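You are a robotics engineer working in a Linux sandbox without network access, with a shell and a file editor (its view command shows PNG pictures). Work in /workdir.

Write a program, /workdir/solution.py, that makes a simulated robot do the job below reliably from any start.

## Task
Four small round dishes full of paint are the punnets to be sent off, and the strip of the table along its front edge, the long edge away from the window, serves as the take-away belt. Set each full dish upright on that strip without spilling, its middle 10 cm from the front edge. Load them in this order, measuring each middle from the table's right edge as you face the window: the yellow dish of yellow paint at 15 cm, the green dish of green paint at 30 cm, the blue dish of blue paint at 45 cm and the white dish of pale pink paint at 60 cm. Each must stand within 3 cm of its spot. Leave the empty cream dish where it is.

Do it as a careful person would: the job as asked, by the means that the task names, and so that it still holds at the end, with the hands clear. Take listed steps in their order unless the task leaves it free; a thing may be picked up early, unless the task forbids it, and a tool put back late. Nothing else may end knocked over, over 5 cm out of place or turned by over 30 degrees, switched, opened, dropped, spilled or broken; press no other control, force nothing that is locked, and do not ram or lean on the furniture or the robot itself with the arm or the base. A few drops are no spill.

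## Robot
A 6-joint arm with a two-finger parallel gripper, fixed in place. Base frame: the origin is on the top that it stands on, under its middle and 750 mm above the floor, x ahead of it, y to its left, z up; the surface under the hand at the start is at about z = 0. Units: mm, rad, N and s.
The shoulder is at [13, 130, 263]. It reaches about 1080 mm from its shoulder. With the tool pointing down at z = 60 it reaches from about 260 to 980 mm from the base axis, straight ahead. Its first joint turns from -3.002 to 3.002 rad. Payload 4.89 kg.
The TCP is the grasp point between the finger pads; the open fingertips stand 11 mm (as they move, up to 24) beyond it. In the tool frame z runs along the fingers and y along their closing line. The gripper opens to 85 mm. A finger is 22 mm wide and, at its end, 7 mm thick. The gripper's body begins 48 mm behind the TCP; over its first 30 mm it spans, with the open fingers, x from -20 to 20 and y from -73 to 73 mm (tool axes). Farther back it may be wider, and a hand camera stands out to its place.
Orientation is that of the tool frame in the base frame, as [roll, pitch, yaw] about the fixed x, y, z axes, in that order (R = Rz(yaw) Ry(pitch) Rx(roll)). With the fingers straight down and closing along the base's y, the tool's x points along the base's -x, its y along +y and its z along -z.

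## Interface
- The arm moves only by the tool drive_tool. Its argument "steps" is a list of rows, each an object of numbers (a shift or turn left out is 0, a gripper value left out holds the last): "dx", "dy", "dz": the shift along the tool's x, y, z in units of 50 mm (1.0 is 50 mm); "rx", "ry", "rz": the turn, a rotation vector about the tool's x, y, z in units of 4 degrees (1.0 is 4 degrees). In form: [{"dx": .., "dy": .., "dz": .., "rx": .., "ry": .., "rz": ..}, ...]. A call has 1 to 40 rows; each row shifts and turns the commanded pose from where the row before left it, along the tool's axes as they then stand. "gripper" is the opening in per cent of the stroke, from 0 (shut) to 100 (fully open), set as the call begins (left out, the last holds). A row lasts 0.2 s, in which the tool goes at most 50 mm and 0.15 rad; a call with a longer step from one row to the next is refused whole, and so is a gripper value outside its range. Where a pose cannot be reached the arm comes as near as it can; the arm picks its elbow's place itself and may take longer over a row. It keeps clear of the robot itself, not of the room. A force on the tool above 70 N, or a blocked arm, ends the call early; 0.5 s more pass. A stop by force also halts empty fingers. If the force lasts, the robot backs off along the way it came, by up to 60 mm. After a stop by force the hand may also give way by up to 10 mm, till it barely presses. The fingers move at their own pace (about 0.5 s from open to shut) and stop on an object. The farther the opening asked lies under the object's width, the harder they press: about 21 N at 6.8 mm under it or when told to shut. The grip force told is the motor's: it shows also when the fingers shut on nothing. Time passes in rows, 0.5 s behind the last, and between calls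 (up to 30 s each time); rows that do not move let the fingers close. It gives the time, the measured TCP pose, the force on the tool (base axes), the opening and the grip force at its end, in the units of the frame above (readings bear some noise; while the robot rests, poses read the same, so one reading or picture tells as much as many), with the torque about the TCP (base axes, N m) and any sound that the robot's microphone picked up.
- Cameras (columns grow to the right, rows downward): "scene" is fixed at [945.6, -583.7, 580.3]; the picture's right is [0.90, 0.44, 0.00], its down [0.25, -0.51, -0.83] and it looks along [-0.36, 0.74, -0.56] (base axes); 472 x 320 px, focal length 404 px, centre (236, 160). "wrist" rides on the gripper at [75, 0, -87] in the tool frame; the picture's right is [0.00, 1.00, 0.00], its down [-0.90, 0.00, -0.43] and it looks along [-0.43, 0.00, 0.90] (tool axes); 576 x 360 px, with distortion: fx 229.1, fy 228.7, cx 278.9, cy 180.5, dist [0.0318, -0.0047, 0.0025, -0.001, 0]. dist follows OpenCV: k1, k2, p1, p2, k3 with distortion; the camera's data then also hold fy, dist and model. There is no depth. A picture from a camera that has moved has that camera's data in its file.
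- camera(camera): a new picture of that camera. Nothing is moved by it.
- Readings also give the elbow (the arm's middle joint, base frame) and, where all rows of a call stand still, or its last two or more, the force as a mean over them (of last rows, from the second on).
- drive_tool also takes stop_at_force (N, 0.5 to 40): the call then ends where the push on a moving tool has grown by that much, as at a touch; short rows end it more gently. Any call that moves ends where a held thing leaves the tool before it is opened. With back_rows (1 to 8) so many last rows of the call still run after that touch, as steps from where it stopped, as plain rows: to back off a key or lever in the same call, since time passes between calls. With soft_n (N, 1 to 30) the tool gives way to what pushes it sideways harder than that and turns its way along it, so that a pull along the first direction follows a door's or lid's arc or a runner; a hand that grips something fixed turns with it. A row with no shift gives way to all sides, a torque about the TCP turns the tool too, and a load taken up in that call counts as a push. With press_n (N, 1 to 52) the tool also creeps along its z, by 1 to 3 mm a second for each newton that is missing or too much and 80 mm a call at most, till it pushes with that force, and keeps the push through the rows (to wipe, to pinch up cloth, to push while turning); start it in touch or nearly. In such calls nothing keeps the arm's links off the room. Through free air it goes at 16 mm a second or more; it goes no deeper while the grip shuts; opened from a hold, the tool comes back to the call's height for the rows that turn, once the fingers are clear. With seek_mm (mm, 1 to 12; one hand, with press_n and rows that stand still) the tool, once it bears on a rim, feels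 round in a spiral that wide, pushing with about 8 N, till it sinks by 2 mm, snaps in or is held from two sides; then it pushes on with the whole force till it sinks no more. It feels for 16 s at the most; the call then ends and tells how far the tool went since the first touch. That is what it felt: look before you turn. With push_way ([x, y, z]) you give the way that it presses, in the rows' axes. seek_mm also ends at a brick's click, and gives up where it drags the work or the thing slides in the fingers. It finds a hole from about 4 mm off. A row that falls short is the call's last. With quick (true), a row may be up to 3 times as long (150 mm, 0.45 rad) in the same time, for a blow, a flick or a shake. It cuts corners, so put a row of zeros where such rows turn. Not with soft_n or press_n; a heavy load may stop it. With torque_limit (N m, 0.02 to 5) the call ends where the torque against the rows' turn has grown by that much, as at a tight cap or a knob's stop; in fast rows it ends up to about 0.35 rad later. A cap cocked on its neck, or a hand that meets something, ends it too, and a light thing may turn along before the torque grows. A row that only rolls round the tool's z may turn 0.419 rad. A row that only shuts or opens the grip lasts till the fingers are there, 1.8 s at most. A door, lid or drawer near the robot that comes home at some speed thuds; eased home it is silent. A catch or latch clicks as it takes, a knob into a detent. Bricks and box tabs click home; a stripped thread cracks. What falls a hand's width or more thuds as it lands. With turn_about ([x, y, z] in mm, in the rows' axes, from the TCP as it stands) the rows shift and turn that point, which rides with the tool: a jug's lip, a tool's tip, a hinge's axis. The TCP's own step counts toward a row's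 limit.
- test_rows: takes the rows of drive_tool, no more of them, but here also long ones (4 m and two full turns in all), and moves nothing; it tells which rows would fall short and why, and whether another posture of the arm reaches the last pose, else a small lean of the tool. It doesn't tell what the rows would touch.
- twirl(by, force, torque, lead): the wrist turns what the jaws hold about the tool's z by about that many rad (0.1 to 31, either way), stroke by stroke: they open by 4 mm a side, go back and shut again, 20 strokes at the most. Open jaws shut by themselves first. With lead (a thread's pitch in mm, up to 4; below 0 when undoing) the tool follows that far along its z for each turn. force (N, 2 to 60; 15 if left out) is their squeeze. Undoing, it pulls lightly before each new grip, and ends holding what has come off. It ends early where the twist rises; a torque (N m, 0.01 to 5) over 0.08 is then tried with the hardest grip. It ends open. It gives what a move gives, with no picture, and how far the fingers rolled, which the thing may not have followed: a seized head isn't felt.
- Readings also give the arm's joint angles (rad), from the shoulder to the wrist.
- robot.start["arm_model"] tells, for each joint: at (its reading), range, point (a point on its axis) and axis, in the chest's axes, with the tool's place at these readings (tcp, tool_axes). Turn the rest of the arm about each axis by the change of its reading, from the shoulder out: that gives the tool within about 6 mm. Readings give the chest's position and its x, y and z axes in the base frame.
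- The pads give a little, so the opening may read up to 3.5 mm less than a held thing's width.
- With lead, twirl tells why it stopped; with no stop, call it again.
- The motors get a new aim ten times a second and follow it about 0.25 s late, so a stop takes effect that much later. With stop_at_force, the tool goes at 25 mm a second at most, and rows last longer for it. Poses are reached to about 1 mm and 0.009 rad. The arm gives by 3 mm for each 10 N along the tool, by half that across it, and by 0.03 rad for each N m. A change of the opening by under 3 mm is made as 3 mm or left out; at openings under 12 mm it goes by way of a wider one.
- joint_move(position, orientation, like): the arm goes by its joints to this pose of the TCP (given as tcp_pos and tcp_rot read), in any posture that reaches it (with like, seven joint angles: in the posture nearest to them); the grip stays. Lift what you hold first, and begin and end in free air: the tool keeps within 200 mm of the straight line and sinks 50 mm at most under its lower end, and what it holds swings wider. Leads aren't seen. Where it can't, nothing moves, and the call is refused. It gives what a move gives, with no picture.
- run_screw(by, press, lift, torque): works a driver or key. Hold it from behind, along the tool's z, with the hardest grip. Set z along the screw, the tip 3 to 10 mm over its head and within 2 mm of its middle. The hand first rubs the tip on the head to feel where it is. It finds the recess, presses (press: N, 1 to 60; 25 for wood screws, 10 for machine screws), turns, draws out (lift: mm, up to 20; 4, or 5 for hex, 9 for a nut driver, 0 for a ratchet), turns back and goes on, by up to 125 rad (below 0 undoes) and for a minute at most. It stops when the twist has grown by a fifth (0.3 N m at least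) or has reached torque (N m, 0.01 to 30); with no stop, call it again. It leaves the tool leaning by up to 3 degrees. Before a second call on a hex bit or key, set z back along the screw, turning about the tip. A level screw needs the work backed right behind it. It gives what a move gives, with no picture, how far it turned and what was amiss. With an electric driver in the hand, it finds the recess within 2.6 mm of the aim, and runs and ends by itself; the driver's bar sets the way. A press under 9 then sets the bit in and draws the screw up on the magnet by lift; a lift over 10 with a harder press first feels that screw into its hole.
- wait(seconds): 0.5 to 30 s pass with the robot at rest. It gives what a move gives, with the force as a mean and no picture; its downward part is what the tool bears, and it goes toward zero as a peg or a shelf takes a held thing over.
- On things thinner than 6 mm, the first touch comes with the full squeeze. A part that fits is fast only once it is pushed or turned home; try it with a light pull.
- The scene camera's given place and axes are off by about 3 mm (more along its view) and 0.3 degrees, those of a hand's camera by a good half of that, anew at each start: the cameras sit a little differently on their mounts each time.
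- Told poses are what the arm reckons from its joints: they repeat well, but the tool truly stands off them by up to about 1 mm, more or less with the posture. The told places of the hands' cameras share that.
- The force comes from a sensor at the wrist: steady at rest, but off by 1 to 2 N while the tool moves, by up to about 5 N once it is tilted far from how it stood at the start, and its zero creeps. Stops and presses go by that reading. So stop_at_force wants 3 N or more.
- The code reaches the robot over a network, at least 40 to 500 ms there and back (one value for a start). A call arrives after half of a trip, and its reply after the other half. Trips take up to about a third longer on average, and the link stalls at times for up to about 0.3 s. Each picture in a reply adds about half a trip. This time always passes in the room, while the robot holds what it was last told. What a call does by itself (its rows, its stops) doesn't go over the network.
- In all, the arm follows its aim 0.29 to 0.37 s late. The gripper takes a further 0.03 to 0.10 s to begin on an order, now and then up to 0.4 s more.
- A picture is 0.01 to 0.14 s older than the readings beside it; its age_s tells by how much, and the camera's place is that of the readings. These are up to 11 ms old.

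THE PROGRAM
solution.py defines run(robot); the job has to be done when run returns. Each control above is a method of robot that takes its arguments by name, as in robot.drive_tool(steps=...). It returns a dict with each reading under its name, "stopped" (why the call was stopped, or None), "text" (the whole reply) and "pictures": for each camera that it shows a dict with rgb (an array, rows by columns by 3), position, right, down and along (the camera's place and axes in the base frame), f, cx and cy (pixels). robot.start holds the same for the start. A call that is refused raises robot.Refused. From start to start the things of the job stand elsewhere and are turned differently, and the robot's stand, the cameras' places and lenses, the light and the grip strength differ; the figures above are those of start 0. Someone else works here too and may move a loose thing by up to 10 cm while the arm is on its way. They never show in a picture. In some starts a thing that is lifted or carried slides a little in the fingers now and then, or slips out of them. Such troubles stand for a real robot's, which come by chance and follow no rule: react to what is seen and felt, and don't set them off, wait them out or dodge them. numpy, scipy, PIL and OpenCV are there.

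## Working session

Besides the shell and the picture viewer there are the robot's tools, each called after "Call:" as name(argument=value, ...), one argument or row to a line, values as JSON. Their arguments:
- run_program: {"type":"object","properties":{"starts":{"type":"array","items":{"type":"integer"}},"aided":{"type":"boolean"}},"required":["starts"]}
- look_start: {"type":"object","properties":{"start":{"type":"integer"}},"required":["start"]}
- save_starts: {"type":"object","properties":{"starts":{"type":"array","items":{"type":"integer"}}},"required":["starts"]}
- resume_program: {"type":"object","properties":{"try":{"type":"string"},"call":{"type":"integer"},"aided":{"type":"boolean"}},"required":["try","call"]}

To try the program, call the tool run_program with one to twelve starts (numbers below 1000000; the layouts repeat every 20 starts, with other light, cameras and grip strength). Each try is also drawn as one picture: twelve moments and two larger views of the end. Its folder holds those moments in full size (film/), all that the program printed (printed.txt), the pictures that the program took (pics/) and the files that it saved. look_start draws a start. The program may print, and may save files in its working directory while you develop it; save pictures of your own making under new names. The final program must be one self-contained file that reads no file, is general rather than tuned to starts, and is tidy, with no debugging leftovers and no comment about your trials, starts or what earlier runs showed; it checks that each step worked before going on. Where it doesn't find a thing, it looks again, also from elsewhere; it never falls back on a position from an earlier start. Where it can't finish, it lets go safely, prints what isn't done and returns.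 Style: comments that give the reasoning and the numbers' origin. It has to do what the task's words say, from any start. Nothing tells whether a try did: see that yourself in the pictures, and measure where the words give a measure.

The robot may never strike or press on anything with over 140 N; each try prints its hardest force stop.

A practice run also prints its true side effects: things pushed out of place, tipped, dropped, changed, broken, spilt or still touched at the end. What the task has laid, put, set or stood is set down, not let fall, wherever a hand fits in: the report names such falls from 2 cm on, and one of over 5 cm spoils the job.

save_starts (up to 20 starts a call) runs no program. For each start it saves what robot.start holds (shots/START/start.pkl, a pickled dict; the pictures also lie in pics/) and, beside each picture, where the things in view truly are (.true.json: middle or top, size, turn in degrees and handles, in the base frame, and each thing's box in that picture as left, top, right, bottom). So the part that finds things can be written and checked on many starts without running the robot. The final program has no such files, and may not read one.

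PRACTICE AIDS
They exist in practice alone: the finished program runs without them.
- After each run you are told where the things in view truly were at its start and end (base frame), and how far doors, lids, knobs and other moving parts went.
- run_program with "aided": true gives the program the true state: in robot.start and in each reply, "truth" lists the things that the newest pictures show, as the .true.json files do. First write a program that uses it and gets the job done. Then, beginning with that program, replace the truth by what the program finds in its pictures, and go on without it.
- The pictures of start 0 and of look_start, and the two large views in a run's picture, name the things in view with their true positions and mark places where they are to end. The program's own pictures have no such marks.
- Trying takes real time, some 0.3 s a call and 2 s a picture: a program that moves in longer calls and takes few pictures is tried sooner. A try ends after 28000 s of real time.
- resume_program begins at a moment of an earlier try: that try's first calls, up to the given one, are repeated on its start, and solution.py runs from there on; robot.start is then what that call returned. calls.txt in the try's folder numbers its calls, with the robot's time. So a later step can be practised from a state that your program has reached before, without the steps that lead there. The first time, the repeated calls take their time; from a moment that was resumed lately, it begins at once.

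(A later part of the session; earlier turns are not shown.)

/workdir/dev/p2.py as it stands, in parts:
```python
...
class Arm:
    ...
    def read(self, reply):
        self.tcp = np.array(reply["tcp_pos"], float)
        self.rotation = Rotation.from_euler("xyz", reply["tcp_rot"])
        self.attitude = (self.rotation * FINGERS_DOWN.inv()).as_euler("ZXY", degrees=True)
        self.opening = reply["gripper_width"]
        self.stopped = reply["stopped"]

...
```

View /workdir/runs/005_start18/film.png

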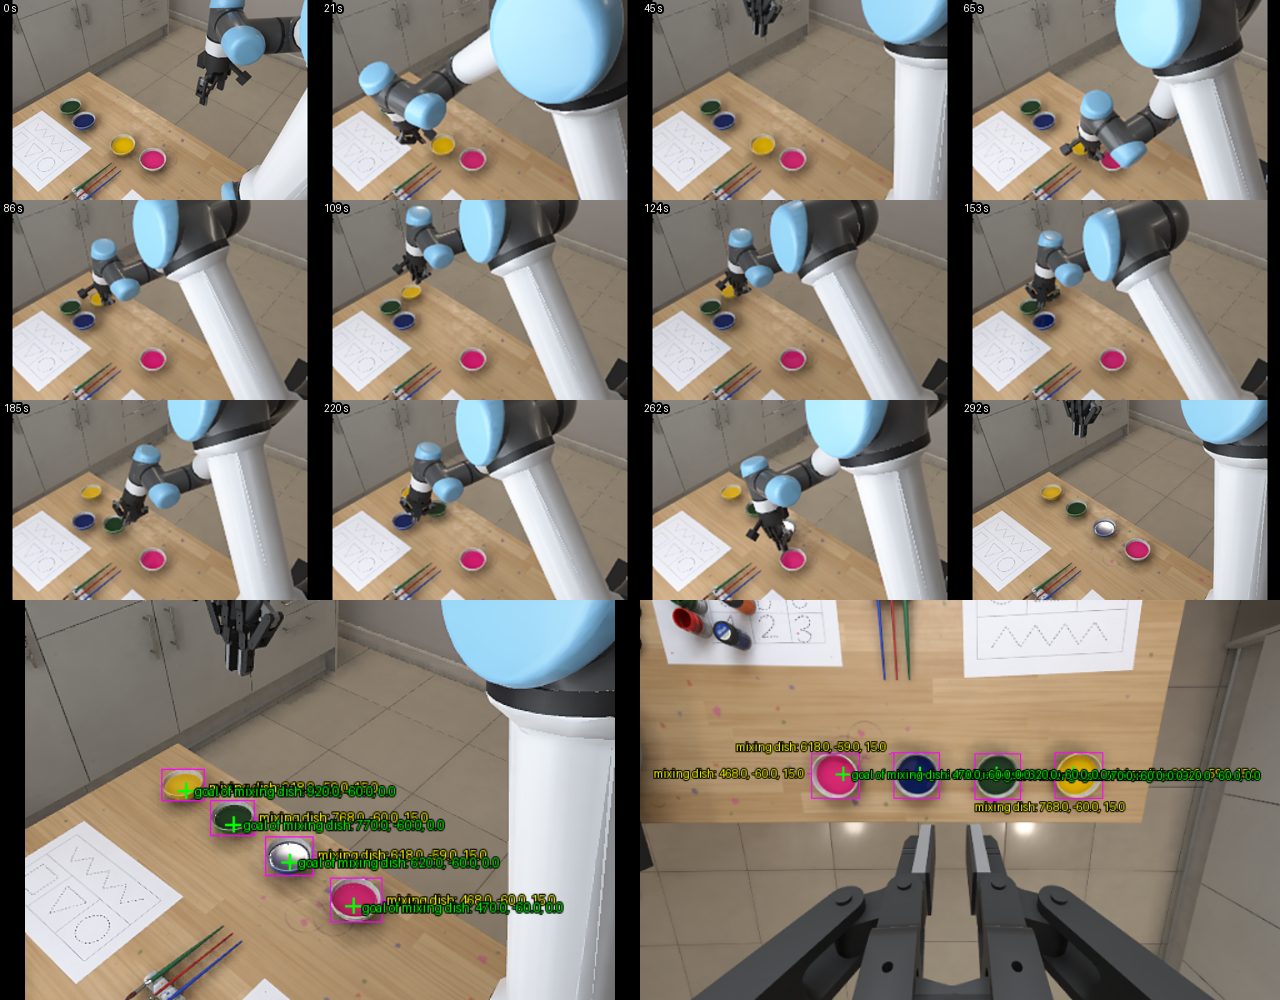

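```bash
cd /workdir && wc dev/p1.py dev/p2.py dev/hook.py && cat dev/p1.py
```

```text
  272  1916 13080 dev/p1.py
  457  2500 21649 dev/p2.py
   33   226  1867 dev/hook.py
  762  4642 36596 total
"""Load four dishes of paint onto the strip along the table's front edge.

A dish is as wide as the open jaws, so it is pinched by its wall, above the
paint, with the hand leaning as the wall leans. It is carried slowly and just
clear of the table, round the other dishes rather than over them, so that one
that slips has neither far to fall nor room to tip. The table's edges and the
dishes are found in the hand camera's pictures, afresh before every step.

Units are mm, degrees and newtons; places are in the base frame.
"""
import cv2
import numpy as np
from scipy import ndimage, optimize, sparse
from scipy.sparse.csgraph import dijkstra
from scipy.spatial.transform import Rotation

# The task: the loading order, with each middle's distance from the right edge.
ORDER = {"yellow": 150.0, "green": 300.0, "blue": 450.0, "pink": 600.0}
FROM_FRONT = 100.0
ALLOWED = 30.0
GOOD = 12.0             # set a dish anew beyond this: leaves room for measuring errors

# A dish, as measured in close pictures.
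RIM_RADIUS, RIM_INSIDE, RIM_HEIGHT = 42.5, 39.2, 30.0
PAINT_RADIUS, PAINT_HEIGHT = 37.1, 22.0     # where the paint's edge climbs the wall
WALL_LEAN = 17.3        # from the vertical; jaws at this lean hold the dish level

# The pinch.
TIP_LENGTH = 24.0       # the shut fingertips stand this far beyond the TCP
TIP_HEIGHT = 22.0       # the inner tip is 1 mm higher still: clear of the paint
TIP_RADIUS = 37.7       # from the dish's middle to its wall's middle at that height
OPEN = 19               # per cent: 16 mm, which leaves 5 mm on each side of the wall
PINCHED = (2.0, 8.5)    # the opening on the curved wall reads 4 to 6 mm
HOVER = 30.0            # back from the pinch for a close look: the tips clear a paint jar
TRAVEL_HEIGHT = 130.0   # of the TCP: the tips clear the 92 mm glass
# With 9 mm under its foot, a dish that sags in the fingers meets the table at
# 8 degrees; the paint reaches the rim at about 12.
LIFT = 9.0
# In mm/s. Paint in a dish this size sloshes at about 18 rad/s, so even a dead
# stop from the carrying speed raises a wave of only half the 8 mm to the rim.
CARRY_SPEED, NEAR_SPEED, FREE_SPEED = 50.0, 25.0, 200.0

# Poses (TCP; yaw, lean, nod) from which the hand camera overlooks the table.
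# The first shows all of the work area. The others show parts of it from other
# angles, for what the lamp's glare or the fingers hide. In each the camera is
# over the table, where the edges it sees are those of the top itself.
OUTLOOKS = [((680, -50, 400), (-90, 0, 12)), ((860, -50, 300), (-90, 15, 12)),
            ((520, -40, 320), (-90, 0, 12)), ((720, 90, 380), (-90, 0, 20)),
            ((640, -20, 330), (0, 0, 0))]

# Hue (degrees), its tolerance and the least saturation of each paint. The
# wood's hue, about 34, is close to yellow, but it is only 0.4 saturated.
PAINTS = {"yellow": (49, 11, 0.62), "green": (128, 40, 0.25),
          "blue": (230, 25, 0.35), "pink": (332, 22, 0.40)}

# The area that is mapped: all that the arm can reach on this part of the table.
CELL = 2.5
MAP_X, MAP_Y = np.arange(200, 1300, CELL), np.arange(-300, 350, CELL)
MAP = np.stack(np.meshgrid(MAP_X, MAP_Y), -1)


def at_height(xy, z):
    xy = np.asarray(xy, float)
    return np.concatenate([xy, np.full(xy.shape[:-1] + (1,), float(z))], -1)


def length(vectors):
    return np.linalg.norm(vectors, axis=-1)


def heading(degrees):
    return np.stack([np.cos(np.radians(degrees)), np.sin(np.radians(degrees))], -1)


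# ---------------------------------------------------------------- seeing

SPOKES = heading(np.arange(0, 360, 4.0))    # directions in which a dish's outline is sought


class View:
    """A picture of the hand camera, with the hand itself masked out."""

    def __init__(self, picture, tcp, tool_axes, opening, mount_error):
        self.picture = picture
        self.eye = picture["position"] + tool_axes @ mount_error
        self.axes = np.array([picture[k] for k in ("right", "down", "along")], float)
        self.rgb = np.array(picture["rgb"], np.float32)
        # The outline (tool y, z) of the nearly shut fingers and their links,
        # on the face that looks at the camera, 11 mm off the tool's axis.
        half = [(opening / 2 + 10, 27), (opening / 2 + 15, -12), (45, -14), (72, -60)]
        outline = [(11, y, z) for y, z in half] + [(11, -y, z) for y, z in half[::-1]]
        corners = self.pixels(tcp + np.array(outline) @ tool_axes.T)
        hand = np.zeros(self.rgb.shape[:2], np.uint8)
        cv2.fillPoly(hand, [np.round(corners).astype(np.int32)], 1)
        self.rgb[hand > 0] = np.nan

    def pixels(self, points):
        """Project by OpenCV's lens model; what is far out of view gets -9."""
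        seen = (points - self.eye) @ self.axes.T
        depth = np.maximum(seen[..., 2], 1e-3)
        x, y = seen[..., 0] / depth, seen[..., 1] / depth
        r2 = x * x + y * y
        k1, k2, p1, p2, k3 = self.picture.get("dist", np.zeros(5))
        radial = 1 + r2 * (k1 + r2 * (k2 + r2 * k3))
        u = x * radial + 2 * p1 * x * y + p2 * (r2 + 2 * x * x)
        v = y * radial + 2 * p2 * x * y + p1 * (r2 + 2 * y * y)
        f = self.picture["f"]
        uv = np.stack([f * u + self.picture["cx"],
                       self.picture.get("fy", f) * v + self.picture["cy"]], -1)
        # The model folds back into the picture beyond about 70 degrees.
        return np.where((r2 < 6)[..., None], uv, -9.0)

    def colours(self, xy, z):
        """The colours at a grid of places at height z; NaN where none is seen."""
        # The told centre counts from a pixel's corner, remap from its middle.
        uv = (self.pixels(at_height(xy, z)) - 0.5).astype(np.float32)
        return cv2.remap(self.rgb, uv[..., 0], uv[..., 1], cv2.INTER_LINEAR,
                         borderMode=cv2.BORDER_CONSTANT, borderValue=(np.nan,) * 3)

    def along_rays(self, xy, z_from, z_to):
        """Where the rays through places at one height meet another height."""
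        scale = (self.eye[2] - z_to) / (self.eye[2] - z_from)
        return self.eye[:2] + (xy - self.eye[:2]) * scale, scale


def is_paint(rgb, name):
    hue, tolerance, saturation = PAINTS[name]
    hsv = cv2.cvtColor(np.nan_to_num(rgb) / 255, cv2.COLOR_RGB2HSV)
    return ((abs((hsv[..., 0] - hue + 180) % 360 - 180) < tolerance)
            & (hsv[..., 1] > saturation) & (hsv[..., 2] > 0.06))


def outside_paint(view, xy, middle, lift):
    """How far places at the paint's level lie outside the paint that shows.

    That is the paint's disc, less what the near side of the rim hides.
    """
    rim, scale = view.along_rays(middle, RIM_HEIGHT + lift, PAINT_HEIGHT + lift)
    return np.maximum(length(xy - middle) - PAINT_RADIUS,
                      length(xy - rim) - RIM_INSIDE * scale)


def paint_outline(view, name, middle, lift, reach):
    """Points where paint meets the pale wall, within reach of the expected outline."""
    expected = middle + PAINT_RADIUS * SPOKES
    expected -= SPOKES * outside_paint(view, expected, middle, lift)[:, None]
    step, inner, outer = 0.25, 12, 8       # the windows are 3 and 2 mm long
    offsets = np.arange(-reach - inner * step, reach + outer * step, step)
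    places = expected[:, None] + offsets[:, None] * SPOKES[:, None]
    rgb = view.colours(places, PAINT_HEIGHT + lift)
    points = []
    # Each paint is dark in one channel at least; the wall is pale in all.
    for where, pale, paint in zip(places, rgb.min(-1), is_paint(rgb, name)):
        # Ratios of means over windows ignore thin highlights and the wall's shading.
        windows = np.lib.stride_tricks.sliding_window_view(pale + 20, inner + outer)
        ratio = np.nan_to_num(windows[:, inner:].mean(1) / windows[:, :inner].mean(1))
        ratio *= paint[:len(ratio)]
        if ratio.max() > 1.25:
            near = ratio.argmax() + inner + np.arange(-3, 5)
            rise = np.gradient(ndimage.gaussian_filter1d(pale[near], 1, mode="nearest"))
            points.append(where[near[rise.argmax()]])
    return np.reshape(points, (-1, 2))


def fit_dish(view, name, middle, lift=0.0):
    """Refine a dish's middle on its paint's outline; None if that is no dish's."""
    for reach in (9, 5, 3):
        points = paint_outline(view, name, middle, lift, reach)
        if len(points) < 0.3 * len(SPOKES):
            return None
        fit = optimize.least_squares(lambda guess: outside_paint(view, points, guess, lift),
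                                     middle, loss="soft_l1", f_scale=0.5)
        middle = fit.x
    # Glare and fingers may hide parts, but nearly half of the outline has to fit.
    return middle if np.sum(abs(fit.fun) < 2) >= 0.45 * len(SPOKES) else None


def find_dish(view, name):
    """The middle of the dish with this paint, or None if the view doesn't show it."""
    rgb = view.colours(MAP, PAINT_HEIGHT)
    paint = is_paint(rgb, name).astype(np.float32)
    span = np.arange(-60, 61, CELL)
    radius = np.hypot(*np.meshgrid(span, span))
    disc, ring = radius < PAINT_RADIUS - 2, (radius > RIM_RADIUS + 5) & (radius < 60)
    match = cv2.filter2D(paint, -1, disc / disc.sum() - ring / ring.sum())
    for _ in range(3):
        best = np.unravel_index(match.argmax(), match.shape)
        if match[best] < 0.3:       # a paint jar's mouth covers a fifth of the disc
            break
        middle = fit_dish(view, name, MAP[best])
        if middle is not None:
            return middle
        match[length(MAP - MAP[best]) < RIM_RADIUS] = 0
    return None


def warmth(rgb):
    """Red over blue: 0.4 to 0.55 on the wood, half of that at most on the floor."""
    return np.log((rgb[..., 0] + 5) / (rgb[..., 2] + 5))


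def wood_colour(rgb):
    """The wood's colour: it is the commonest warm one in a view of the table."""
    seen = rgb[np.isfinite(rgb[..., 0])]
    warm = warmth(seen)
    return np.median(seen[warm > np.percentile(warm, 60)], 0)


def edge_points(view, outward):
    """Where the wood ends for good, going along the map's x (1, 0) or -y (0, -1)."""
    rgb = cv2.GaussianBlur(view.colours(MAP, 0), (3, 3), 0)
    wood, places = wood_colour(rgb), MAP
    if outward[1]:
        rgb, places = rgb[::-1].transpose(1, 0, 2), MAP[::-1].transpose(1, 0, 2)
    warm, level = warmth(rgb), warmth(wood)
    points = []
    for line, colours, where in zip(warm, rgb, places):
        # The mean warmth over 10 mm before and behind each place.
        mean = np.convolve(line, np.ones(4) / 4, "same")
        before, behind = np.roll(mean, 3), np.roll(mean, -3)
        # Paper ends the wood too, but it is far bluer than wood or floor.
        paper = np.roll(colours[:, 2], -3) > 1.35 * wood[2]
        drop = np.where((before > 0.65 * level) & (behind < 0.7 * before) & ~paper,
                        before - behind, 0)
        drop[:6] = drop[-6:] = 0
        if drop.any():
            last = np.flatnonzero(drop)[-1]
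            first = max(last - 8, 0)
            fall = np.nan_to_num(-np.diff(line[first:last + 2])).clip(0) ** 2
            if fall.any():
                index = first + 0.5 + fall @ np.arange(len(fall)) / fall.sum()
                points.append(where[0] + index * (where[1] - where[0]))
    return np.reshape(points, (-1, 2))


def fit_edge(points, outward):
    """The straight edge that most points lie on: (outward normal, offset) or None."""
    if len(points) == 0:
        return None
    nominal = np.degrees(np.arctan2(outward[1], outward[0]))
    best = np.zeros(len(points), bool)
    for normal in heading(nominal + np.arange(-15, 15.1, 0.5)):
        depth = points @ normal
        near = abs(depth[:, None] - depth) < 3
        if near.sum(1).max() > best.sum():
            best = near[near.sum(1).argmax()]
    if best.sum() * CELL < 150:     # longer than any side of the small things
        return None
    middle = points[best].mean(0)
    normal = np.linalg.svd(points[best] - middle, full_matrices=False)[2][1]
    normal *= np.sign(normal @ outward)
    return normal, normal @ middle


def find_free(view, dishes):
    """The map's cells that are seen to hold only wood, paper or one of these dishes."""
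    rgb = cv2.GaussianBlur(view.colours(MAP, 8), (3, 3), 0) + 5
    wood = wood_colour(rgb)
    # Shade, glare and paper leave a colour between the wood's and grey.
    tint = np.log(rgb[..., [0, 2]] / rgb[..., [1]])
    wood_tint = np.log(wood[[0, 2]] / wood[1])
    share = np.clip(tint @ wood_tint / (wood_tint @ wood_tint), -0.3, 2.0)
    odd = (length(tint - share[..., None] * wood_tint) > 0.16) | (rgb[..., 1] < 0.3 * wood[1])
    for middle in dishes:
        shown, scale = view.along_rays(middle, RIM_HEIGHT, 8)
        odd &= (length(MAP - shown) > RIM_RADIUS * scale + 6) & (length(MAP - middle) > RIM_RADIUS)
    # Dried drops of paint are flat, and smaller than any of the loose things.
    labels, _ = ndimage.label(odd, np.ones((3, 3)))
    for number, box in enumerate(ndimage.find_objects(labels), 1):
        if max(part.stop - part.start for part in box) * CELL < 28:
            odd[box] &= labels[box] != number
    return np.isfinite(rgb[..., 0]) & ~odd
```

```bash
cd /workdir && cat dev/p2.py
```

```text
# ---------------------------------------------------------------- moving

# The hand's attitude is (yaw, lean, nod): turns from fingers-down about the
# vertical, across the jaws and about the jaws' closing line.
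FINGERS_DOWN = Rotation.from_euler("y", 180, degrees=True)


def rotation_of(attitude):
    return Rotation.from_euler("ZXY", attitude, degrees=True) * FINGERS_DOWN


def pinch_pose(middle, side, lift=0.0, back=0.0):
    """The pose that pinches a dish's wall in direction side from its middle.

    Of the two ways round, the hand takes the one with its yaw in -150..30:
    that is far from the wrist's stops, and the camera doesn't face the window,
    whose reflection would cover the paint.
    """
    yaw = (side + 240) % 180 - 150
    lean = WALL_LEAN if round(yaw - side) % 360 == 90 else -WALL_LEAN
    attitude = np.array([yaw, lean, 0.0])
    tip = at_height(middle + TIP_RADIUS * heading(side), TIP_HEIGHT + lift)
    return tip - (TIP_LENGTH + back) * rotation_of(attitude).apply([0, 0, 1]), attitude


def rows_through(poses):
    """The rows of drive_tool that lead from the first pose through the others."""
    rows = []
    for (start, start_attitude), (end, end_attitude) in zip(poses, poses[1:]):
        into_tool = rotation_of(start_attitude).inv()
        shift = into_tool.apply(np.subtract(end, start)) / 50
        turn = (into_tool * rotation_of(end_attitude)).as_rotvec(degrees=True) / 4
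        rows.append(dict(zip(("dx", "dy", "dz", "rx", "ry", "rz"), map(float, [*shift, *turn]))))
    return rows


class Arm:
    """Moves to poses in the base frame, and the latest readings."""

    def __init__(self, robot):
        self.robot = robot
        self.mount_error = np.zeros(3)      # the camera's true less its told place, tool axes
        self.read(robot.start)

    def read(self, reply):
        self.tcp = np.array(reply["tcp_pos"], float)
        self.rotation = Rotation.from_euler("xyz", reply["tcp_rot"])
        self.attitude = (self.rotation * FINGERS_DOWN.inv()).as_euler("ZXY", degrees=True)
        self.opening = reply["gripper_width"]
        self.stopped = reply["stopped"]

    def look(self):
        picture = self.robot.camera(camera="wrist")["pictures"]["wrist"]
        return View(picture, self.tcp, self.rotation.as_matrix(), self.opening, self.mount_error)

    def grip(self, per_cent):
        # Still rows give the fingers time, also when they are slow to begin.
        self.read(self.robot.drive_tool(steps=[{"dx": 0.0}] * 4, gripper=per_cent))

    def holds_wall(self):
        return PINCHED[0] < self.opening < PINCHED[1]

    def move(self, tcp, attitude, speed, **options):
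        """Go straight, easing in and out, at this top speed; say if it got there.

        The way is reckoned from the measured pose, so that errors don't add up.
        """
        shift, turn = np.subtract(tcp, self.tcp), np.subtract(attitude, self.attitude)
        # A row lasts 0.2 s and may turn 8.6 degrees; easing takes pi / 2 times as long.
        count = int(np.ceil(np.pi / 2 * max(length(shift) / (0.2 * speed), length(turn) / 7, 1)))
        shares = (1 - np.cos(np.linspace(0, np.pi, count + 1))) / 2
        rows = rows_through([(self.tcp + s * shift, self.attitude + s * turn) for s in shares])
        for first in range(0, count, 40):
            self.read(self.robot.drive_tool(steps=rows[first:first + 40], **options))
            if self.stopped:
                return False
        return length(self.tcp - tcp) < 4 and length(self.attitude - attitude) < 2

    def way_to(self, tcp, attitude):
        """Poses that lead the empty hand to a pose: up, across and down."""
        way = []
        if self.tcp[2] < TRAVEL_HEIGHT - 5:
            way.append((at_height(self.tcp[:2], TRAVEL_HEIGHT), self.attitude))
        if tcp[2] < TRAVEL_HEIGHT:
            way.append((at_height(tcp[:2], TRAVEL_HEIGHT), attitude))
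        return way + [(tcp, attitude)]

    def travel(self, tcp, attitude):
        for pose in self.way_to(tcp, attitude):
            there = self.move(*pose, FREE_SPEED)
            if self.stopped:
                raise GiveUp("the hand was stopped on its way: " + self.stopped)
        return there

    def can_follow(self, poses):
        rows = rows_through([(self.tcp, self.attitude)] + poses)
        return "fall short" not in self.robot.test_rows(steps=rows)["text"]

    def withdraw(self):
        """Draw the fingers back along themselves, which is along a pinched wall."""
        self.move(self.tcp - self.rotation.apply([0, 0, HOVER]), self.attitude, 2 * NEAR_SPEED)


# ---------------------------------------------------------------- planning

class Room:
    """The room that one dish has on the table, and its cheapest ways through it."""

    def __init__(self, start, others, free, edges):
        self.start, self.others, self.edges = start, np.array(others), edges
        # Beyond the edges there is nothing to bump into.
        self.to_clutter = CELL * ndimage.distance_transform_edt(free | (self.inside(MAP) < 15))
        self.nodes = MAP[::2, ::2]
        cost = self.cost(self.nodes).ravel()
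        number = np.arange(cost.size).reshape(self.nodes.shape[:2])
        self.nodes = self.nodes.reshape(-1, 2)
        pairs = [(number[:, :-1], number[:, 1:]), (number[:-1], number[1:]),
                 (number[:-1, :-1], number[1:, 1:]), (number[:-1, 1:], number[1:, :-1])]
        a, b = (np.concatenate([pair[k].ravel() for pair in pairs]) for k in (0, 1))
        weight = length(self.nodes[a] - self.nodes[b]) * (cost[a] + cost[b]) / 2
        usable = np.isfinite(weight)
        graph = sparse.csr_matrix((weight[usable], (a[usable], b[usable])), (cost.size,) * 2)
        self.total, self.previous = dijkstra(graph, directed=False, return_predecessors=True,
                                             indices=self.node_at(start))

    def node_at(self, place):
        return length(self.nodes - place).argmin()

    def inside(self, places):
        """The distance from the nearer of the table's front and right edges."""
        return np.min([offset - places @ normal for normal, offset in self.edges], 0)

    def from_rims(self, places):
        return length(places[..., None, :] - self.others).min(-1) - RIM_RADIUS

    def from_clutter(self, places):
        cells = (places - MAP[0, 0]) / CELL
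        return ndimage.map_coordinates(self.to_clutter, [cells[..., 1], cells[..., 0]],
                                       order=1, mode="nearest")

    def cost(self, places):
        """The cost of a millimetre of way; it rises where a gap is under 25 mm."""
        # A dish that already stands closer than these limits may still move off.
        gap = self.from_rims(places) - RIM_RADIUS
        least_gap = min(8.0, self.from_rims(self.start) - RIM_RADIUS - 4)
        least_inside = min(RIM_RADIUS + 10, self.inside(self.start) - 4)
        barred = (gap < least_gap) | (self.inside(places) < least_inside)
        # Clutter bars nothing, as it may be a mere stain, but is avoided at a high price.
        gaps = np.array([gap, self.from_clutter(places) - RIM_RADIUS])
        return np.where(barred, np.inf, 1 + (((25 - gaps).clip(0) / 5) ** 2).sum(0))

    def line_cost(self, a, b):
        count = 2 + int(length(b - a) / CELL)
        return self.cost(np.linspace(a, b, count)).mean() * length(b - a)

    def route_to(self, goal):
        """The corners of the way to a goal, the start included; None if it is barred."""
        chain = [self.node_at(goal)]
        if np.isinf(self.total[chain[0]]):
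            return None
        while self.previous[chain[-1]] >= 0:
            chain.append(self.previous[chain[-1]])
        total = self.total[chain[::-1]]
        places = self.nodes[chain[::-1]]
        if len(places) == 1:
            return [self.start, goal]
        places[0], places[-1] = self.start, goal
        # Straighten the grid's zigzag wherever that costs hardly more.
        corners = [0]
        while corners[-1] < len(places) - 1:
            a = corners[-1]
            corners.append(next(
                b for b in range(len(places) - 1, a, -1)
                if b == a + 1 or self.line_cost(places[a], places[b]) < 1.05 * (total[b] - total[a]) + 5))
        return list(places[corners])

    def lay_by(self, keep_free):
        """The nearest roomy place that is clear of the given ones, or None."""
        apart = length(self.nodes[:, None] - np.array(keep_free)).min(1)
        good = (apart > 2 * RIM_RADIUS + 25) & (self.cost(self.nodes) < 2)
        # On the arm's side of the start and behind it, it is surely in reach.
        good &= length(self.nodes) < max(length(self.start), 900)
        total = np.where(good, self.total, np.inf)
        return self.nodes[total.argmin()] if np.isfinite(total.min()) else None

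    def sides(self, route, failed):
        """The sides from which to pinch the dish for this route, best first."""
        ends = np.array([route[0], route[-1]])
        way = np.concatenate([np.linspace(a, b, 12) for a, b in zip(route, route[1:])])
        costs = {}
        for side in range(0, 360, 15):
            # At the rim's height the open outer finger reaches 60 mm from the
            # dish's middle, the shut one 52 mm; it is 22 mm wide.
            across = np.array([-11, 0, 11])[:, None, None] * heading(side + 90)
            at_ends = ends + 60 * heading(side) + across
            on_way = way + 52 * heading(side) + across
            gap = min(self.from_rims(at_ends).min(), self.from_rims(on_way).min() + 5)
            if gap < 3:
                continue
            gaps = np.array([gap, self.from_clutter(on_way).min() - 8])
            # The leaning wrist stands 120 mm out on that side. The arm is at
            # ease with it 650 mm from the base, midway between folded and stretched.
            strain = abs(length(ends + 120 * heading(side)) - 650).max()
            costs[side] = ((((20 - gaps).clip(0) / 5) ** 2).sum() + (strain / 150) ** 2
                           + sum(3 * max(0, heading(side) @ heading(f)) ** 4 for f in failed))
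        return sorted(costs, key=costs.get)


# ---------------------------------------------------------------- the job

class GiveUp(Exception):
    """The job can't be finished; the text says why."""


class Job:
    def __init__(self, robot):
        self.arm = Arm(robot)
        self.dishes = {}        # name: middle, as last seen
        self.free = None        # the map's cells that were last seen free
        self.edges = []         # front, right: (outward normal, offset)
        self.spots = {}
        self.loaded = set()     # the dishes that have been set on their spots
        self.failed_sides = {name: [] for name in ORDER}

    def outlooks(self):
        for tcp, attitude in OUTLOOKS:
            self.arm.travel(np.array(tcp, float), np.array(attitude, float))
            yield self.arm.look()

    def survey(self):
        """Find all four dishes anew, and the free table round them."""
        self.dishes, views = {}, []
        for view in self.outlooks():
            views.append(view)
            for name in ORDER:
                if name not in self.dishes and (middle := find_dish(view, name)) is not None:
                    self.dishes[name] = middle
            if len(self.dishes) == len(ORDER):
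                self.free = np.any([find_free(v, self.dishes.values()) for v in views], 0)
                return
        raise GiveUp("not found: " + ", ".join(n for n in ORDER if n not in self.dishes))

    def calibrate(self):
        """Measure how far the camera sits off its told place, which may be several mm.

        That error turns with the hand and a dish doesn't, so views of one dish
        from four sides give both. If they disagree, the dish has been moved.
        """
        for _ in range(4):
            self.survey()
            name = min(ORDER, key=lambda n: abs(length(self.dishes[n]) - 700))
            terms, seen = [], []
            for side in (270, 90, 0, 180):
                pose = pinch_pose(self.dishes[name], side, back=2 * HOVER)
                if not self.arm.can_follow([pose]):
                    continue
                self.arm.travel(*pose)
                view = self.arm.look()
                middle = find_dish(view, name)
                if middle is not None:
                    axes = self.arm.rotation.as_matrix()
                    slope = (middle - view.eye[:2]) / (PAINT_HEIGHT - view.eye[2])
                    terms.append(np.hstack([np.eye(2), np.outer(slope, axes[2]) - axes[:2]]))
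                    seen.append(middle)
            if len(seen) >= 3:
                # The last three equations keep the error small where views say little.
                terms = np.vstack(terms + [0.15 * np.eye(5)[2:]])
                seen = np.concatenate(seen + [np.zeros(3)])
                answer = np.linalg.lstsq(terms, seen, rcond=None)[0]
                if abs(terms @ answer - seen)[:-3].max() < 2.5:
                    self.arm.mount_error = answer[2:]
                    return
        raise GiveUp("the hand camera's views of a dish don't agree")

    def measure_table(self):
        """Find the front and right edges, in two views at least, and so the spots.

        The window is on the robot's left (+y), so the front edge faces -y and
        the right edge +x.
        """
        outwards = [np.array([0.0, -1.0]), np.array([1.0, 0.0])]
        points = [np.zeros((0, 2)), np.zeros((0, 2))]
        for count, view in enumerate(self.outlooks(), 1):
            points = [np.vstack([p, edge_points(view, o)]) for p, o in zip(points, outwards)]
            self.edges = [fit_edge(p, o) for p, o in zip(points, outwards)]
            if count < 2 or None in self.edges:
                continue
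            normals, offsets = map(np.array, zip(*self.edges))
            square = abs(normals[0] @ normals[1]) < 0.05
            if square and all((normals @ middle < offsets).all() for middle in self.dishes.values()):
                self.spots = {name: np.linalg.solve(normals, offsets - [FROM_FRONT, from_right])
                              for name, from_right in ORDER.items()}
                return
        raise GiveUp("the table's front and right edges were not found")

    def room_for(self, name):
        others = [middle for other, middle in self.dishes.items() if other != name]
        return Room(self.dishes[name], others, self.free, self.edges)

    def plan(self, name, room, goal):
        """A route and a side to pinch from that the arm can manage, or None."""
        route = None if goal is None else room.route_to(goal)
        if route is None:
            return None
        for side in room.sides(route, self.failed_sides[name]):
            poses = (self.arm.way_to(*pinch_pose(route[0], side, back=HOVER))
                     + [pinch_pose(corner, side) for corner in route]
                     + [pinch_pose(goal, side, back=HOVER)])
            if self.arm.can_follow(poses):
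                return route, side
        return None

    def others_moved(self, view, name):
        """Whether a dish close by is no longer where the route took it to be."""
        for other, known in self.dishes.items():
            if other != name and (middle := find_dish(view, other)) is not None:
                # Farther off, the low camera sees them too aslant to tell.
                if length(middle - view.eye[:2]) < 220 and length(middle - known) > 15:
                    return True
        return False

    def take(self, name, side):
        """Pinch a dish where it stands. Gives its middle, or None with the hand clear."""
        arm = self.arm
        if not arm.travel(*pinch_pose(self.dishes[name], side, back=HOVER)):
            return None
        view = arm.look()
        middle = find_dish(view, name)
        # A survey is good to about 8 mm; more than that calls for a new plan.
        if middle is None or length(middle - self.dishes[name]) > 12 or self.others_moved(view, name):
            return None
        arm.move(*pinch_pose(middle, side, back=HOVER / 2), NEAR_SPEED)
        if arm.move(*pinch_pose(middle, side), NEAR_SPEED, stop_at_force=4):
            # The tips have only a millimetre to spare over the paint.
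            if abs(arm.tcp[2] - pinch_pose(middle, side)[0][2]) > 0.6:
                arm.move(*pinch_pose(middle, side), NEAR_SPEED)
            straddled = fit_dish(arm.look(), name, middle)
            if straddled is not None and length(straddled - middle) < 4:
                arm.grip(0)
                if arm.holds_wall():
                    return middle
                arm.grip(OPEN)
        arm.withdraw()
        return None

    def hang(self, view, name, middle):
        """How far the carried dish appears off its place in the hand; None if it is gone.

        The camera looks aslant, so a dish that sinks appears shifted too.
        """
        seen = fit_dish(view, name, middle, LIFT) if self.arm.holds_wall() else None
        return None if seen is None else seen - middle

    def carry(self, name, route, side):
        """Lift the pinched dish and carry it, checking on it every 80 mm at most."""
        arm = self.arm
        stops = [route[0]]
        for a, b in zip(route, route[1:]):
            stops.extend(np.linspace(a, b, 2 + int(length(b - a) / 80))[1:])
        first = None
        for stop in stops:
            tcp, attitude = pinch_pose(stop, side, LIFT)
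            if not arm.move(tcp, attitude, NEAR_SPEED / 2 if first is None else CARRY_SPEED):
                return False
            view = arm.look()
            hang = self.hang(view, name, stop + (arm.tcp - tcp)[:2])
            if hang is None:
                return False
            first = hang if first is None else first
            # Left on the table it would appear 6 mm off; held fast, its picture
            # keeps within a millimetre.
            if length(first) > 4.5 or length(hang - first) > 2 or self.others_moved(view, name):
                return False
        return True

    def set_down(self):
        """Lower what the hand holds onto the table, let go and draw back."""
        arm = self.arm
        if arm.holds_wall():
            # Down to where it was taken; one that has slid meets the table sooner.
            height = pinch_pose(np.zeros(2), 0)[0][2] - 0.5
            arm.move(at_height(arm.tcp[:2], height), arm.attitude, 6.0, stop_at_force=3)
            arm.grip(OPEN)
        # Fingers that have lost the dish stay shut until they are clear of it.
        arm.withdraw()
        if arm.opening < PINCHED[1]:
            arm.grip(OPEN)

    def shift(self, name, route, side):
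        """Move a dish along a route; say whether it was set down at the end of it."""
        middle = self.take(name, side)
        if middle is None:
            self.failed_sides[name].append(side)
            print(f"The {name} dish was not taken; looking again.")
            return False
        arrived = self.carry(name, [middle] + route[1:], side)
        self.set_down()
        if not arrived:
            print(f"The {name} dish slid, or its way changed; looking again.")
        return arrived

    def clear_way(self, name):
        """Move aside a waiting dish, the nearest to this one's spot or way first."""
        way = np.linspace(self.dishes[name], self.spots[name], 20)
        waiting = [other for other in self.to_do() if other != name]
        for other in sorted(waiting, key=lambda n: length(way - self.dishes[n]).min()
                            + length(way[-1] - self.dishes[n])):
            room = self.room_for(other)
            plan = self.plan(other, room, room.lay_by([*way, *self.spots.values()]))
            if plan is not None and length(plan[0][-1] - plan[0][0]) > 10:
                print(f"Moving the {other} dish out of the {name} one's way.")
                self.shift(other, *plan)
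                return
        raise GiveUp(f"no safe way for the {name} dish")

    def to_do(self, within=GOOD):
        return [name for name in ORDER if name not in self.loaded or name not in self.dishes
                or length(self.dishes[name] - self.spots[name]) > within]

    def do(self):
        self.arm.grip(OPEN)
        self.calibrate()
        self.measure_table()
        # Every turn begins with a survey, which checks the last one's result,
        # notices what someone has moved and leaves the hand high above the table.
        for _ in range(8 * len(ORDER)):
            self.survey()
            if not self.to_do():
                return
            name = self.to_do()[0]
            plan = self.plan(name, self.room_for(name), self.spots[name])
            if plan is None:
                self.clear_way(name)
            elif self.shift(name, *plan):
                self.loaded.add(name)
        raise GiveUp("too many attempts")

    def let_go(self):
        """Leave nothing in the fingers and the hand clear of the table."""
        if self.arm.opening < PINCHED[1]:
            self.set_down()
        if self.arm.tcp[2] < TRAVEL_HEIGHT:
            self.arm.move(at_height(self.arm.tcp[:2], TRAVEL_HEIGHT), self.arm.attitude, 2 * NEAR_SPEED)


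def run(robot):
    job = Job(robot)
    try:
        job.do()
    except (GiveUp, robot.Refused) as reason:
        job.let_go()
        print(f"Stopped: {reason}. Not done: {', '.join(job.to_do(ALLOWED - 8)) or 'nothing'}.")
        return
    print("All four dishes stand on the strip, off their spots by "
          + ", ".join(f"{length(job.dishes[n] - job.spots[n]):.0f} mm ({n})" for n in ORDER) + ".")
```

```bash
cd /workdir && cat dev/hook.py; ls runs
```

```text
# ---- practice instrumentation (not part of the final program)
import pickle
np.set_printoptions(precision=1, suppress=True, linewidth=200)
_log = open('log.txt', 'w')
def _p(*a): print(*a, file=_log, flush=True)
def _wrap(cls, name, show):
    f = getattr(cls, name)
    def g(self, *a, **k):
        r = f(self, *a, **k); show(self, a, r); return r
    setattr(cls, name, g)
_n = [0]
def _look(self):
    r = self.robot.camera(camera="wrist"); picture = r["pictures"]["wrist"]
    args = (picture, self.tcp, self.rotation.as_matrix(), self.opening, self.mount_error)
    pickle.dump((args, r.get('truth')), open(f'v{_n[0]:03d}.pkl', 'wb'))
    tr = [(t['centre'], t['tilt']) for t in r.get('truth') or [] if t['name'] == 'mixing dish' and length(np.array(t['centre'][:2]) - self.tcp[:2]) < 90]
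    _p('   look', _n[0], self.tcp, 'w', self.opening, tr); _n[0] += 1
    return View(*args)
Arm.look = _look
_read = Arm.read
def _rd(self, reply):
    _read(self, reply); self.reply = reply
    if reply['stopped'] or 'out of reach' in reply['text'] or 'sound' in reply['text'] or 'heard' in reply['text']: _p('   !!', reply['t'], reply['tcp_pos'], reply['wrist_force'], reply['gripper_width'], [l for l in reply['text'].split('\n') if any(k in l for k in ('stop', 'reach', 'sound', 'heard'))])
Arm.read = _rd
_wrap(Job, 'survey', lambda s, a, r: _p('survey', s.arm.reply['t'], s.dishes))
_wrap(Job, 'calibrate', lambda s, a, r: _p('calib', s.arm.mount_error))
_wrap(Job, 'measure_table', lambda s, a, r: _p('spots', s.spots))
_wrap(Job, 'plan', lambda s, a, r: _p('plan', a[0], r and (np.array(r[0]).round().tolist(), r[1])))
_wrap(Job, 'take', lambda s, a, r: _p('take', a, r, s.arm.tcp, s.arm.opening, s.arm.reply['wrist_force']))
_wrap(Job, 'hang', lambda s, a, r: _p('   hang', r, s.arm.reply['wrist_force']))
_wrap(Job, 'carry', lambda s, a, r: _p('carry', r))
002_start0
003_start0
004_start1
004_start10
004_start14
004_start15
004_start18
004_start2
004_start26
004_start3
004_start4
004_start7
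005_start0
005_start18
```

```bash
cd /workdir && cat dev/p1.py dev/p2.py dev/hook.py > solution.py && python -c "import ast;ast.parse(open('solution.py').read())" && echo ok
```

```text
ok
```

Call:
run_program(
  starts=[9,2,8,7,15,3],
  aided=true,
)

```text
start 9: the program ran to its end; ended at 199 s after 125 calls; force stops 0; side effects: none; picture: runs/006_start9/film.png
truly, at the start (base frame, mm): mixing dish middle [576.0, 23.0, 15.0], turned 120.0 degrees; mixing dish middle [910.0, 50.0, 15.0], turned 0.0 degrees; mixing dish middle [738.0, 53.0, 15.0], turned -67.0 degrees; mixing dish middle [412.0, 15.0, 15.0], turned -131.0 degrees
truly, at the end (base frame, mm): mixing dish middle [919.0, -61.0, 15.0], turned 120.0 degrees; mixing dish middle [769.0, -61.0, 15.0], turned 0.0 degrees; mixing dish middle [619.0, -61.0, 15.0], turned -68.0 degrees; mixing dish middle [469.0, -62.0, 15.0], turned -131.0 degrees
All four dishes stand on the strip, off their spots by 1 mm (yellow), 1 mm (green), 1 mm (blue), 2 mm (pink).

start 2: the program ran to its end; ended at 232 s after 163 calls; force stops 0; side effects: none; picture: runs/006_start2/film.png
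truly, at the start (base frame, mm): mixing dish middle [633.0, 42.0, 15.0], turned -94.0 degrees; painting table top [350.0, 250.0, 0.0], turned 0.0 degrees; mixing dish middle [877.0, 59.0, 15.0], turned 69.0 degrees; mixing dish middle [750.0, 50.0, 15.0], turned 0.0 degrees; mixing dish middle [429.0, 24.0, 15.0], turned -42.0 degrees; fine brush middle [585.0, 201.0, 9.0], turned 90.0 degrees; round brush middle [563.0, 201.0, 10.0], turned 90.0 degrees; thick brush middle [607.0, 201.0, 11.0], turned 90.0 degrees; brush rest middle [585.0, 245.0, 8.0], turned 0.0 degrees; jar cap middle [326.0, 169.0, 33.0], turned 35.0 degrees; paint jar middle [326.0, 169.0, 18.0], turned 35.0 degrees; jar cap middle [344.0, 222.0, 33.0], turned -122.0 degrees; paint jar middle [344.0, 222.0, 18.0], turned -122.0 degrees
truly, at the end (base frame, mm): mixing dish middle [921.0, -60.0, 15.0], turned -94.0 degrees; painting table top [350.0, 250.0, 0.0], turned 0.0 degrees; mixing dish middle [769.0, -59.0, 15.0], turned 67.0 degrees; mixing dish middle [621.0, -60.0, 15.0], turned 0.0 degrees; mixing dish middle [469.0, -60.0, 15.0], turned -51.0 degrees
The yellow dish slid, or its way changed; looking again.
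The yellow dish was not taken; looking again.
The pink dish slid, or its way changed; looking again.
All four dishes stand on the strip, off their spots by 2 mm (yellow), 1 mm (green), 2 mm (blue), 1 mm (pink).

start 8: the program ran to its end; ended at 226 s after 155 calls; force stops 0; side effects: none; picture: runs/006_start8/film.png
truly, at the start (base frame, mm): mixing dish middle [603.0, 28.0, 15.0], turned -72.0 degrees; painting table top [350.0, 250.0, 0.0], turned 0.0 degrees; mixing dish middle [910.0, 50.0, 15.0], turned 0.0 degrees; mixing dish middle [750.0, 50.0, 15.0], turned 0.0 degrees; mixing dish middle [438.0, 43.0, 15.0], turned -131.0 degrees
truly, at the end (base frame, mm): mixing dish middle [919.0, -61.0, 15.0], turned -75.0 degrees; painting table top [350.0, 250.0, 0.0], turned 0.0 degrees; mixing dish middle [770.0, -61.0, 15.0], turned -2.0 degrees; mixing dish middle [619.0, -62.0, 15.0], turned -3.0 degrees; mixing dish middle [470.0, -61.0, 15.0], turned -131.0 degrees
The yellow dish slid, or its way changed; looking again.
The blue dish slid, or its way changed; looking again.
All four dishes stand on the strip, off their spots by 2 mm (yellow), 0 mm (green), 1 mm (blue), 0 mm (pink).

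start 7: the program ran to its end; ended at 208 s after 123 calls; force stops 0; side effects: none; picture: runs/006_start7/film.png
truly, at the start (base frame, mm): mixing dish middle [679.0, 38.0, 15.0], turned 78.0 degrees; painting table top [450.0, 250.0, 0.0], turned 0.0 degrees; mixing dish middle [956.0, 62.0, 15.0], turned 178.0 degrees; mixing dish middle [850.0, 50.0, 15.0], turned 0.0 degrees; mixing dish middle [568.0, 33.0, 15.0], turned 81.0 degrees; round brush middle [663.0, 201.0, 10.0], turned 90.0 degrees; fine brush middle [685.0, 201.0, 9.0], turned 90.0 degrees; thick brush middle [707.0, 201.0, 11.0], turned 90.0 degrees; brush rest middle [685.0, 245.0, 8.0], turned 0.0 degrees; jar cap middle [426.0, 169.0, 33.0], turned 35.0 degrees; jar cap middle [444.0, 222.0, 33.0], turned -122.0 degrees; paint jar middle [426.0, 169.0, 18.0], turned 35.0 degrees; paint jar middle [444.0, 222.0, 18.0], turned -122.0 degrees; letter worksheet middle [441.0, 237.0, 0.0], its own corners [[293.0, 132.0, 0.0], [590.0, 132.0, 0.0], [590.0, 342.0, 0.0], [293.0, 342.0, 0.0]], 100% lying open; paint jar middle [366.0, 187.0, 18.0], turned 0.0 degrees; paint jar middle [365.0, 220.0, 18.0], turned 0.0 degrees
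truly, at the end (base frame, mm): mixing dish middle [1020.0, -62.0, 15.0], turned 77.0 degrees; painting table top [450.0, 250.0, 0.0], turned 0.0 degrees; mixing dish middle [871.0, -61.0, 15.0], turned 177.0 degrees; mixing dish middle [721.0, -61.0, 15.0], turned -1.0 degrees; mixing dish middle [569.0, -60.0, 15.0], turned 80.0 degrees
All four dishes stand on the strip, off their spots by 1 mm (yellow), 1 mm (green), 1 mm (blue), 1 mm (pink).

start 15: the program ran to its end; ended at 187 s after 121 calls; force stops 0; side effects: none; picture: runs/006_start15/film.png
truly, at the start (base frame, mm): mixing dish middle [713.0, 21.0, 15.0], turned -75.0 degrees; mixing dish middle [1010.0, 50.0, 15.0], turned 0.0 degrees; mixing dish middle [850.0, 50.0, 15.0], turned 0.0 degrees; mixing dish middle [519.0, 50.0, 15.0], turned -96.0 degrees; jar cap middle [426.0, 169.0, 33.0], turned 35.0 degrees; round brush middle [663.0, 201.0, 10.0], turned 90.0 degrees; fine brush middle [685.0, 201.0, 9.0], turned 90.0 degrees; thick brush middle [707.0, 201.0, 11.0], turned 90.0 degrees; paint jar middle [426.0, 169.0, 18.0], turned 35.0 degrees; jar cap middle [444.0, 222.0, 33.0], turned -122.0 degrees; brush rest middle [685.0, 245.0, 8.0], turned 0.0 degrees; paint jar middle [444.0, 222.0, 18.0], turned -122.0 degrees; letter worksheet middle [441.0, 237.0, 0.0], its own corners [[293.0, 132.0, 0.0], [590.0, 132.0, 0.0], [590.0, 342.0, 0.0], [293.0, 342.0, 0.0]], 100% lying open; paint jar middle [366.0, 187.0, 18.0], turned 0.0 degrees; paint jar middle [365.0, 220.0, 18.0], turned 0.0 degrees; paint jar middle [364.0, 253.0, 18.0], turned 0.0 degrees
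truly, at the end (base frame, mm): mixing dish middle [1018.0, -58.0, 15.0], turned -76.0 degrees; painting table top [450.0, 250.0, 0.0], turned 0.0 degrees; mixing dish middle [868.0, -59.0, 15.0], turned -1.0 degrees; mixing dish middle [718.0, -59.0, 15.0], turned 0.0 degrees; mixing dish middle [568.0, -59.0, 15.0], turned -97.0 degrees
All four dishes stand on the strip, off their spots by 4 mm (yellow), 2 mm (green), 2 mm (blue), 2 mm (pink).

start 3: the program ran to its end; ended at 175 s after 122 calls; force stops 0; side effects: none; picture: runs/006_start3/film.png
truly, at the start (base frame, mm): mixing dish middle [679.0, 38.0, 15.0], turned -4.0 degrees; mixing dish middle [960.0, 50.0, 15.0], turned 0.0 degrees; mixing dish middle [800.0, 50.0, 15.0], turned 0.0 degrees; mixing dish middle [472.0, 82.0, 15.0], turned -3.0 degrees; round brush middle [613.0, 201.0, 10.0], turned 90.0 degrees; fine brush middle [635.0, 201.0, 9.0], turned 90.0 degrees; thick brush middle [657.0, 201.0, 11.0], turned 90.0 degrees; brush rest middle [635.0, 245.0, 8.0], turned 0.0 degrees; jar cap middle [376.0, 169.0, 33.0], turned 35.0 degrees; jar cap middle [394.0, 222.0, 33.0], turned -122.0 degrees; paint jar middle [376.0, 169.0, 18.0], turned 35.0 degrees; paint jar middle [394.0, 222.0, 18.0], turned -122.0 degrees; letter worksheet middle [391.0, 237.0, 0.0], its own corners [[243.0, 132.0, 0.0], [540.0, 132.0, 0.0], [540.0, 342.0, 0.0], [243.0, 342.0, 0.0]], 100% lying open; rinsing glass middle [615.0, 400.0, 46.0], turned 0.0 degrees; paint jar middle [316.0, 187.0, 18.0], turned 0.0 degrees; paint jar middle [315.0, 220.0, 18.0], turned 0.0 degrees
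truly, at the end (base frame, mm): mixing dish middle [971.0, -58.0, 15.0], turned -3.0 degrees; mixing dish middle [821.0, -59.0, 15.0], turned -1.0 degrees; mixing dish middle [671.0, -59.0, 15.0], turned -1.0 degrees; mixing dish middle [520.0, -58.0, 15.0], turned -3.0 degrees
All four dishes stand on the strip, off their spots by 5 mm (yellow), 2 mm (green), 2 mm (blue), 3 mm (pink).
```

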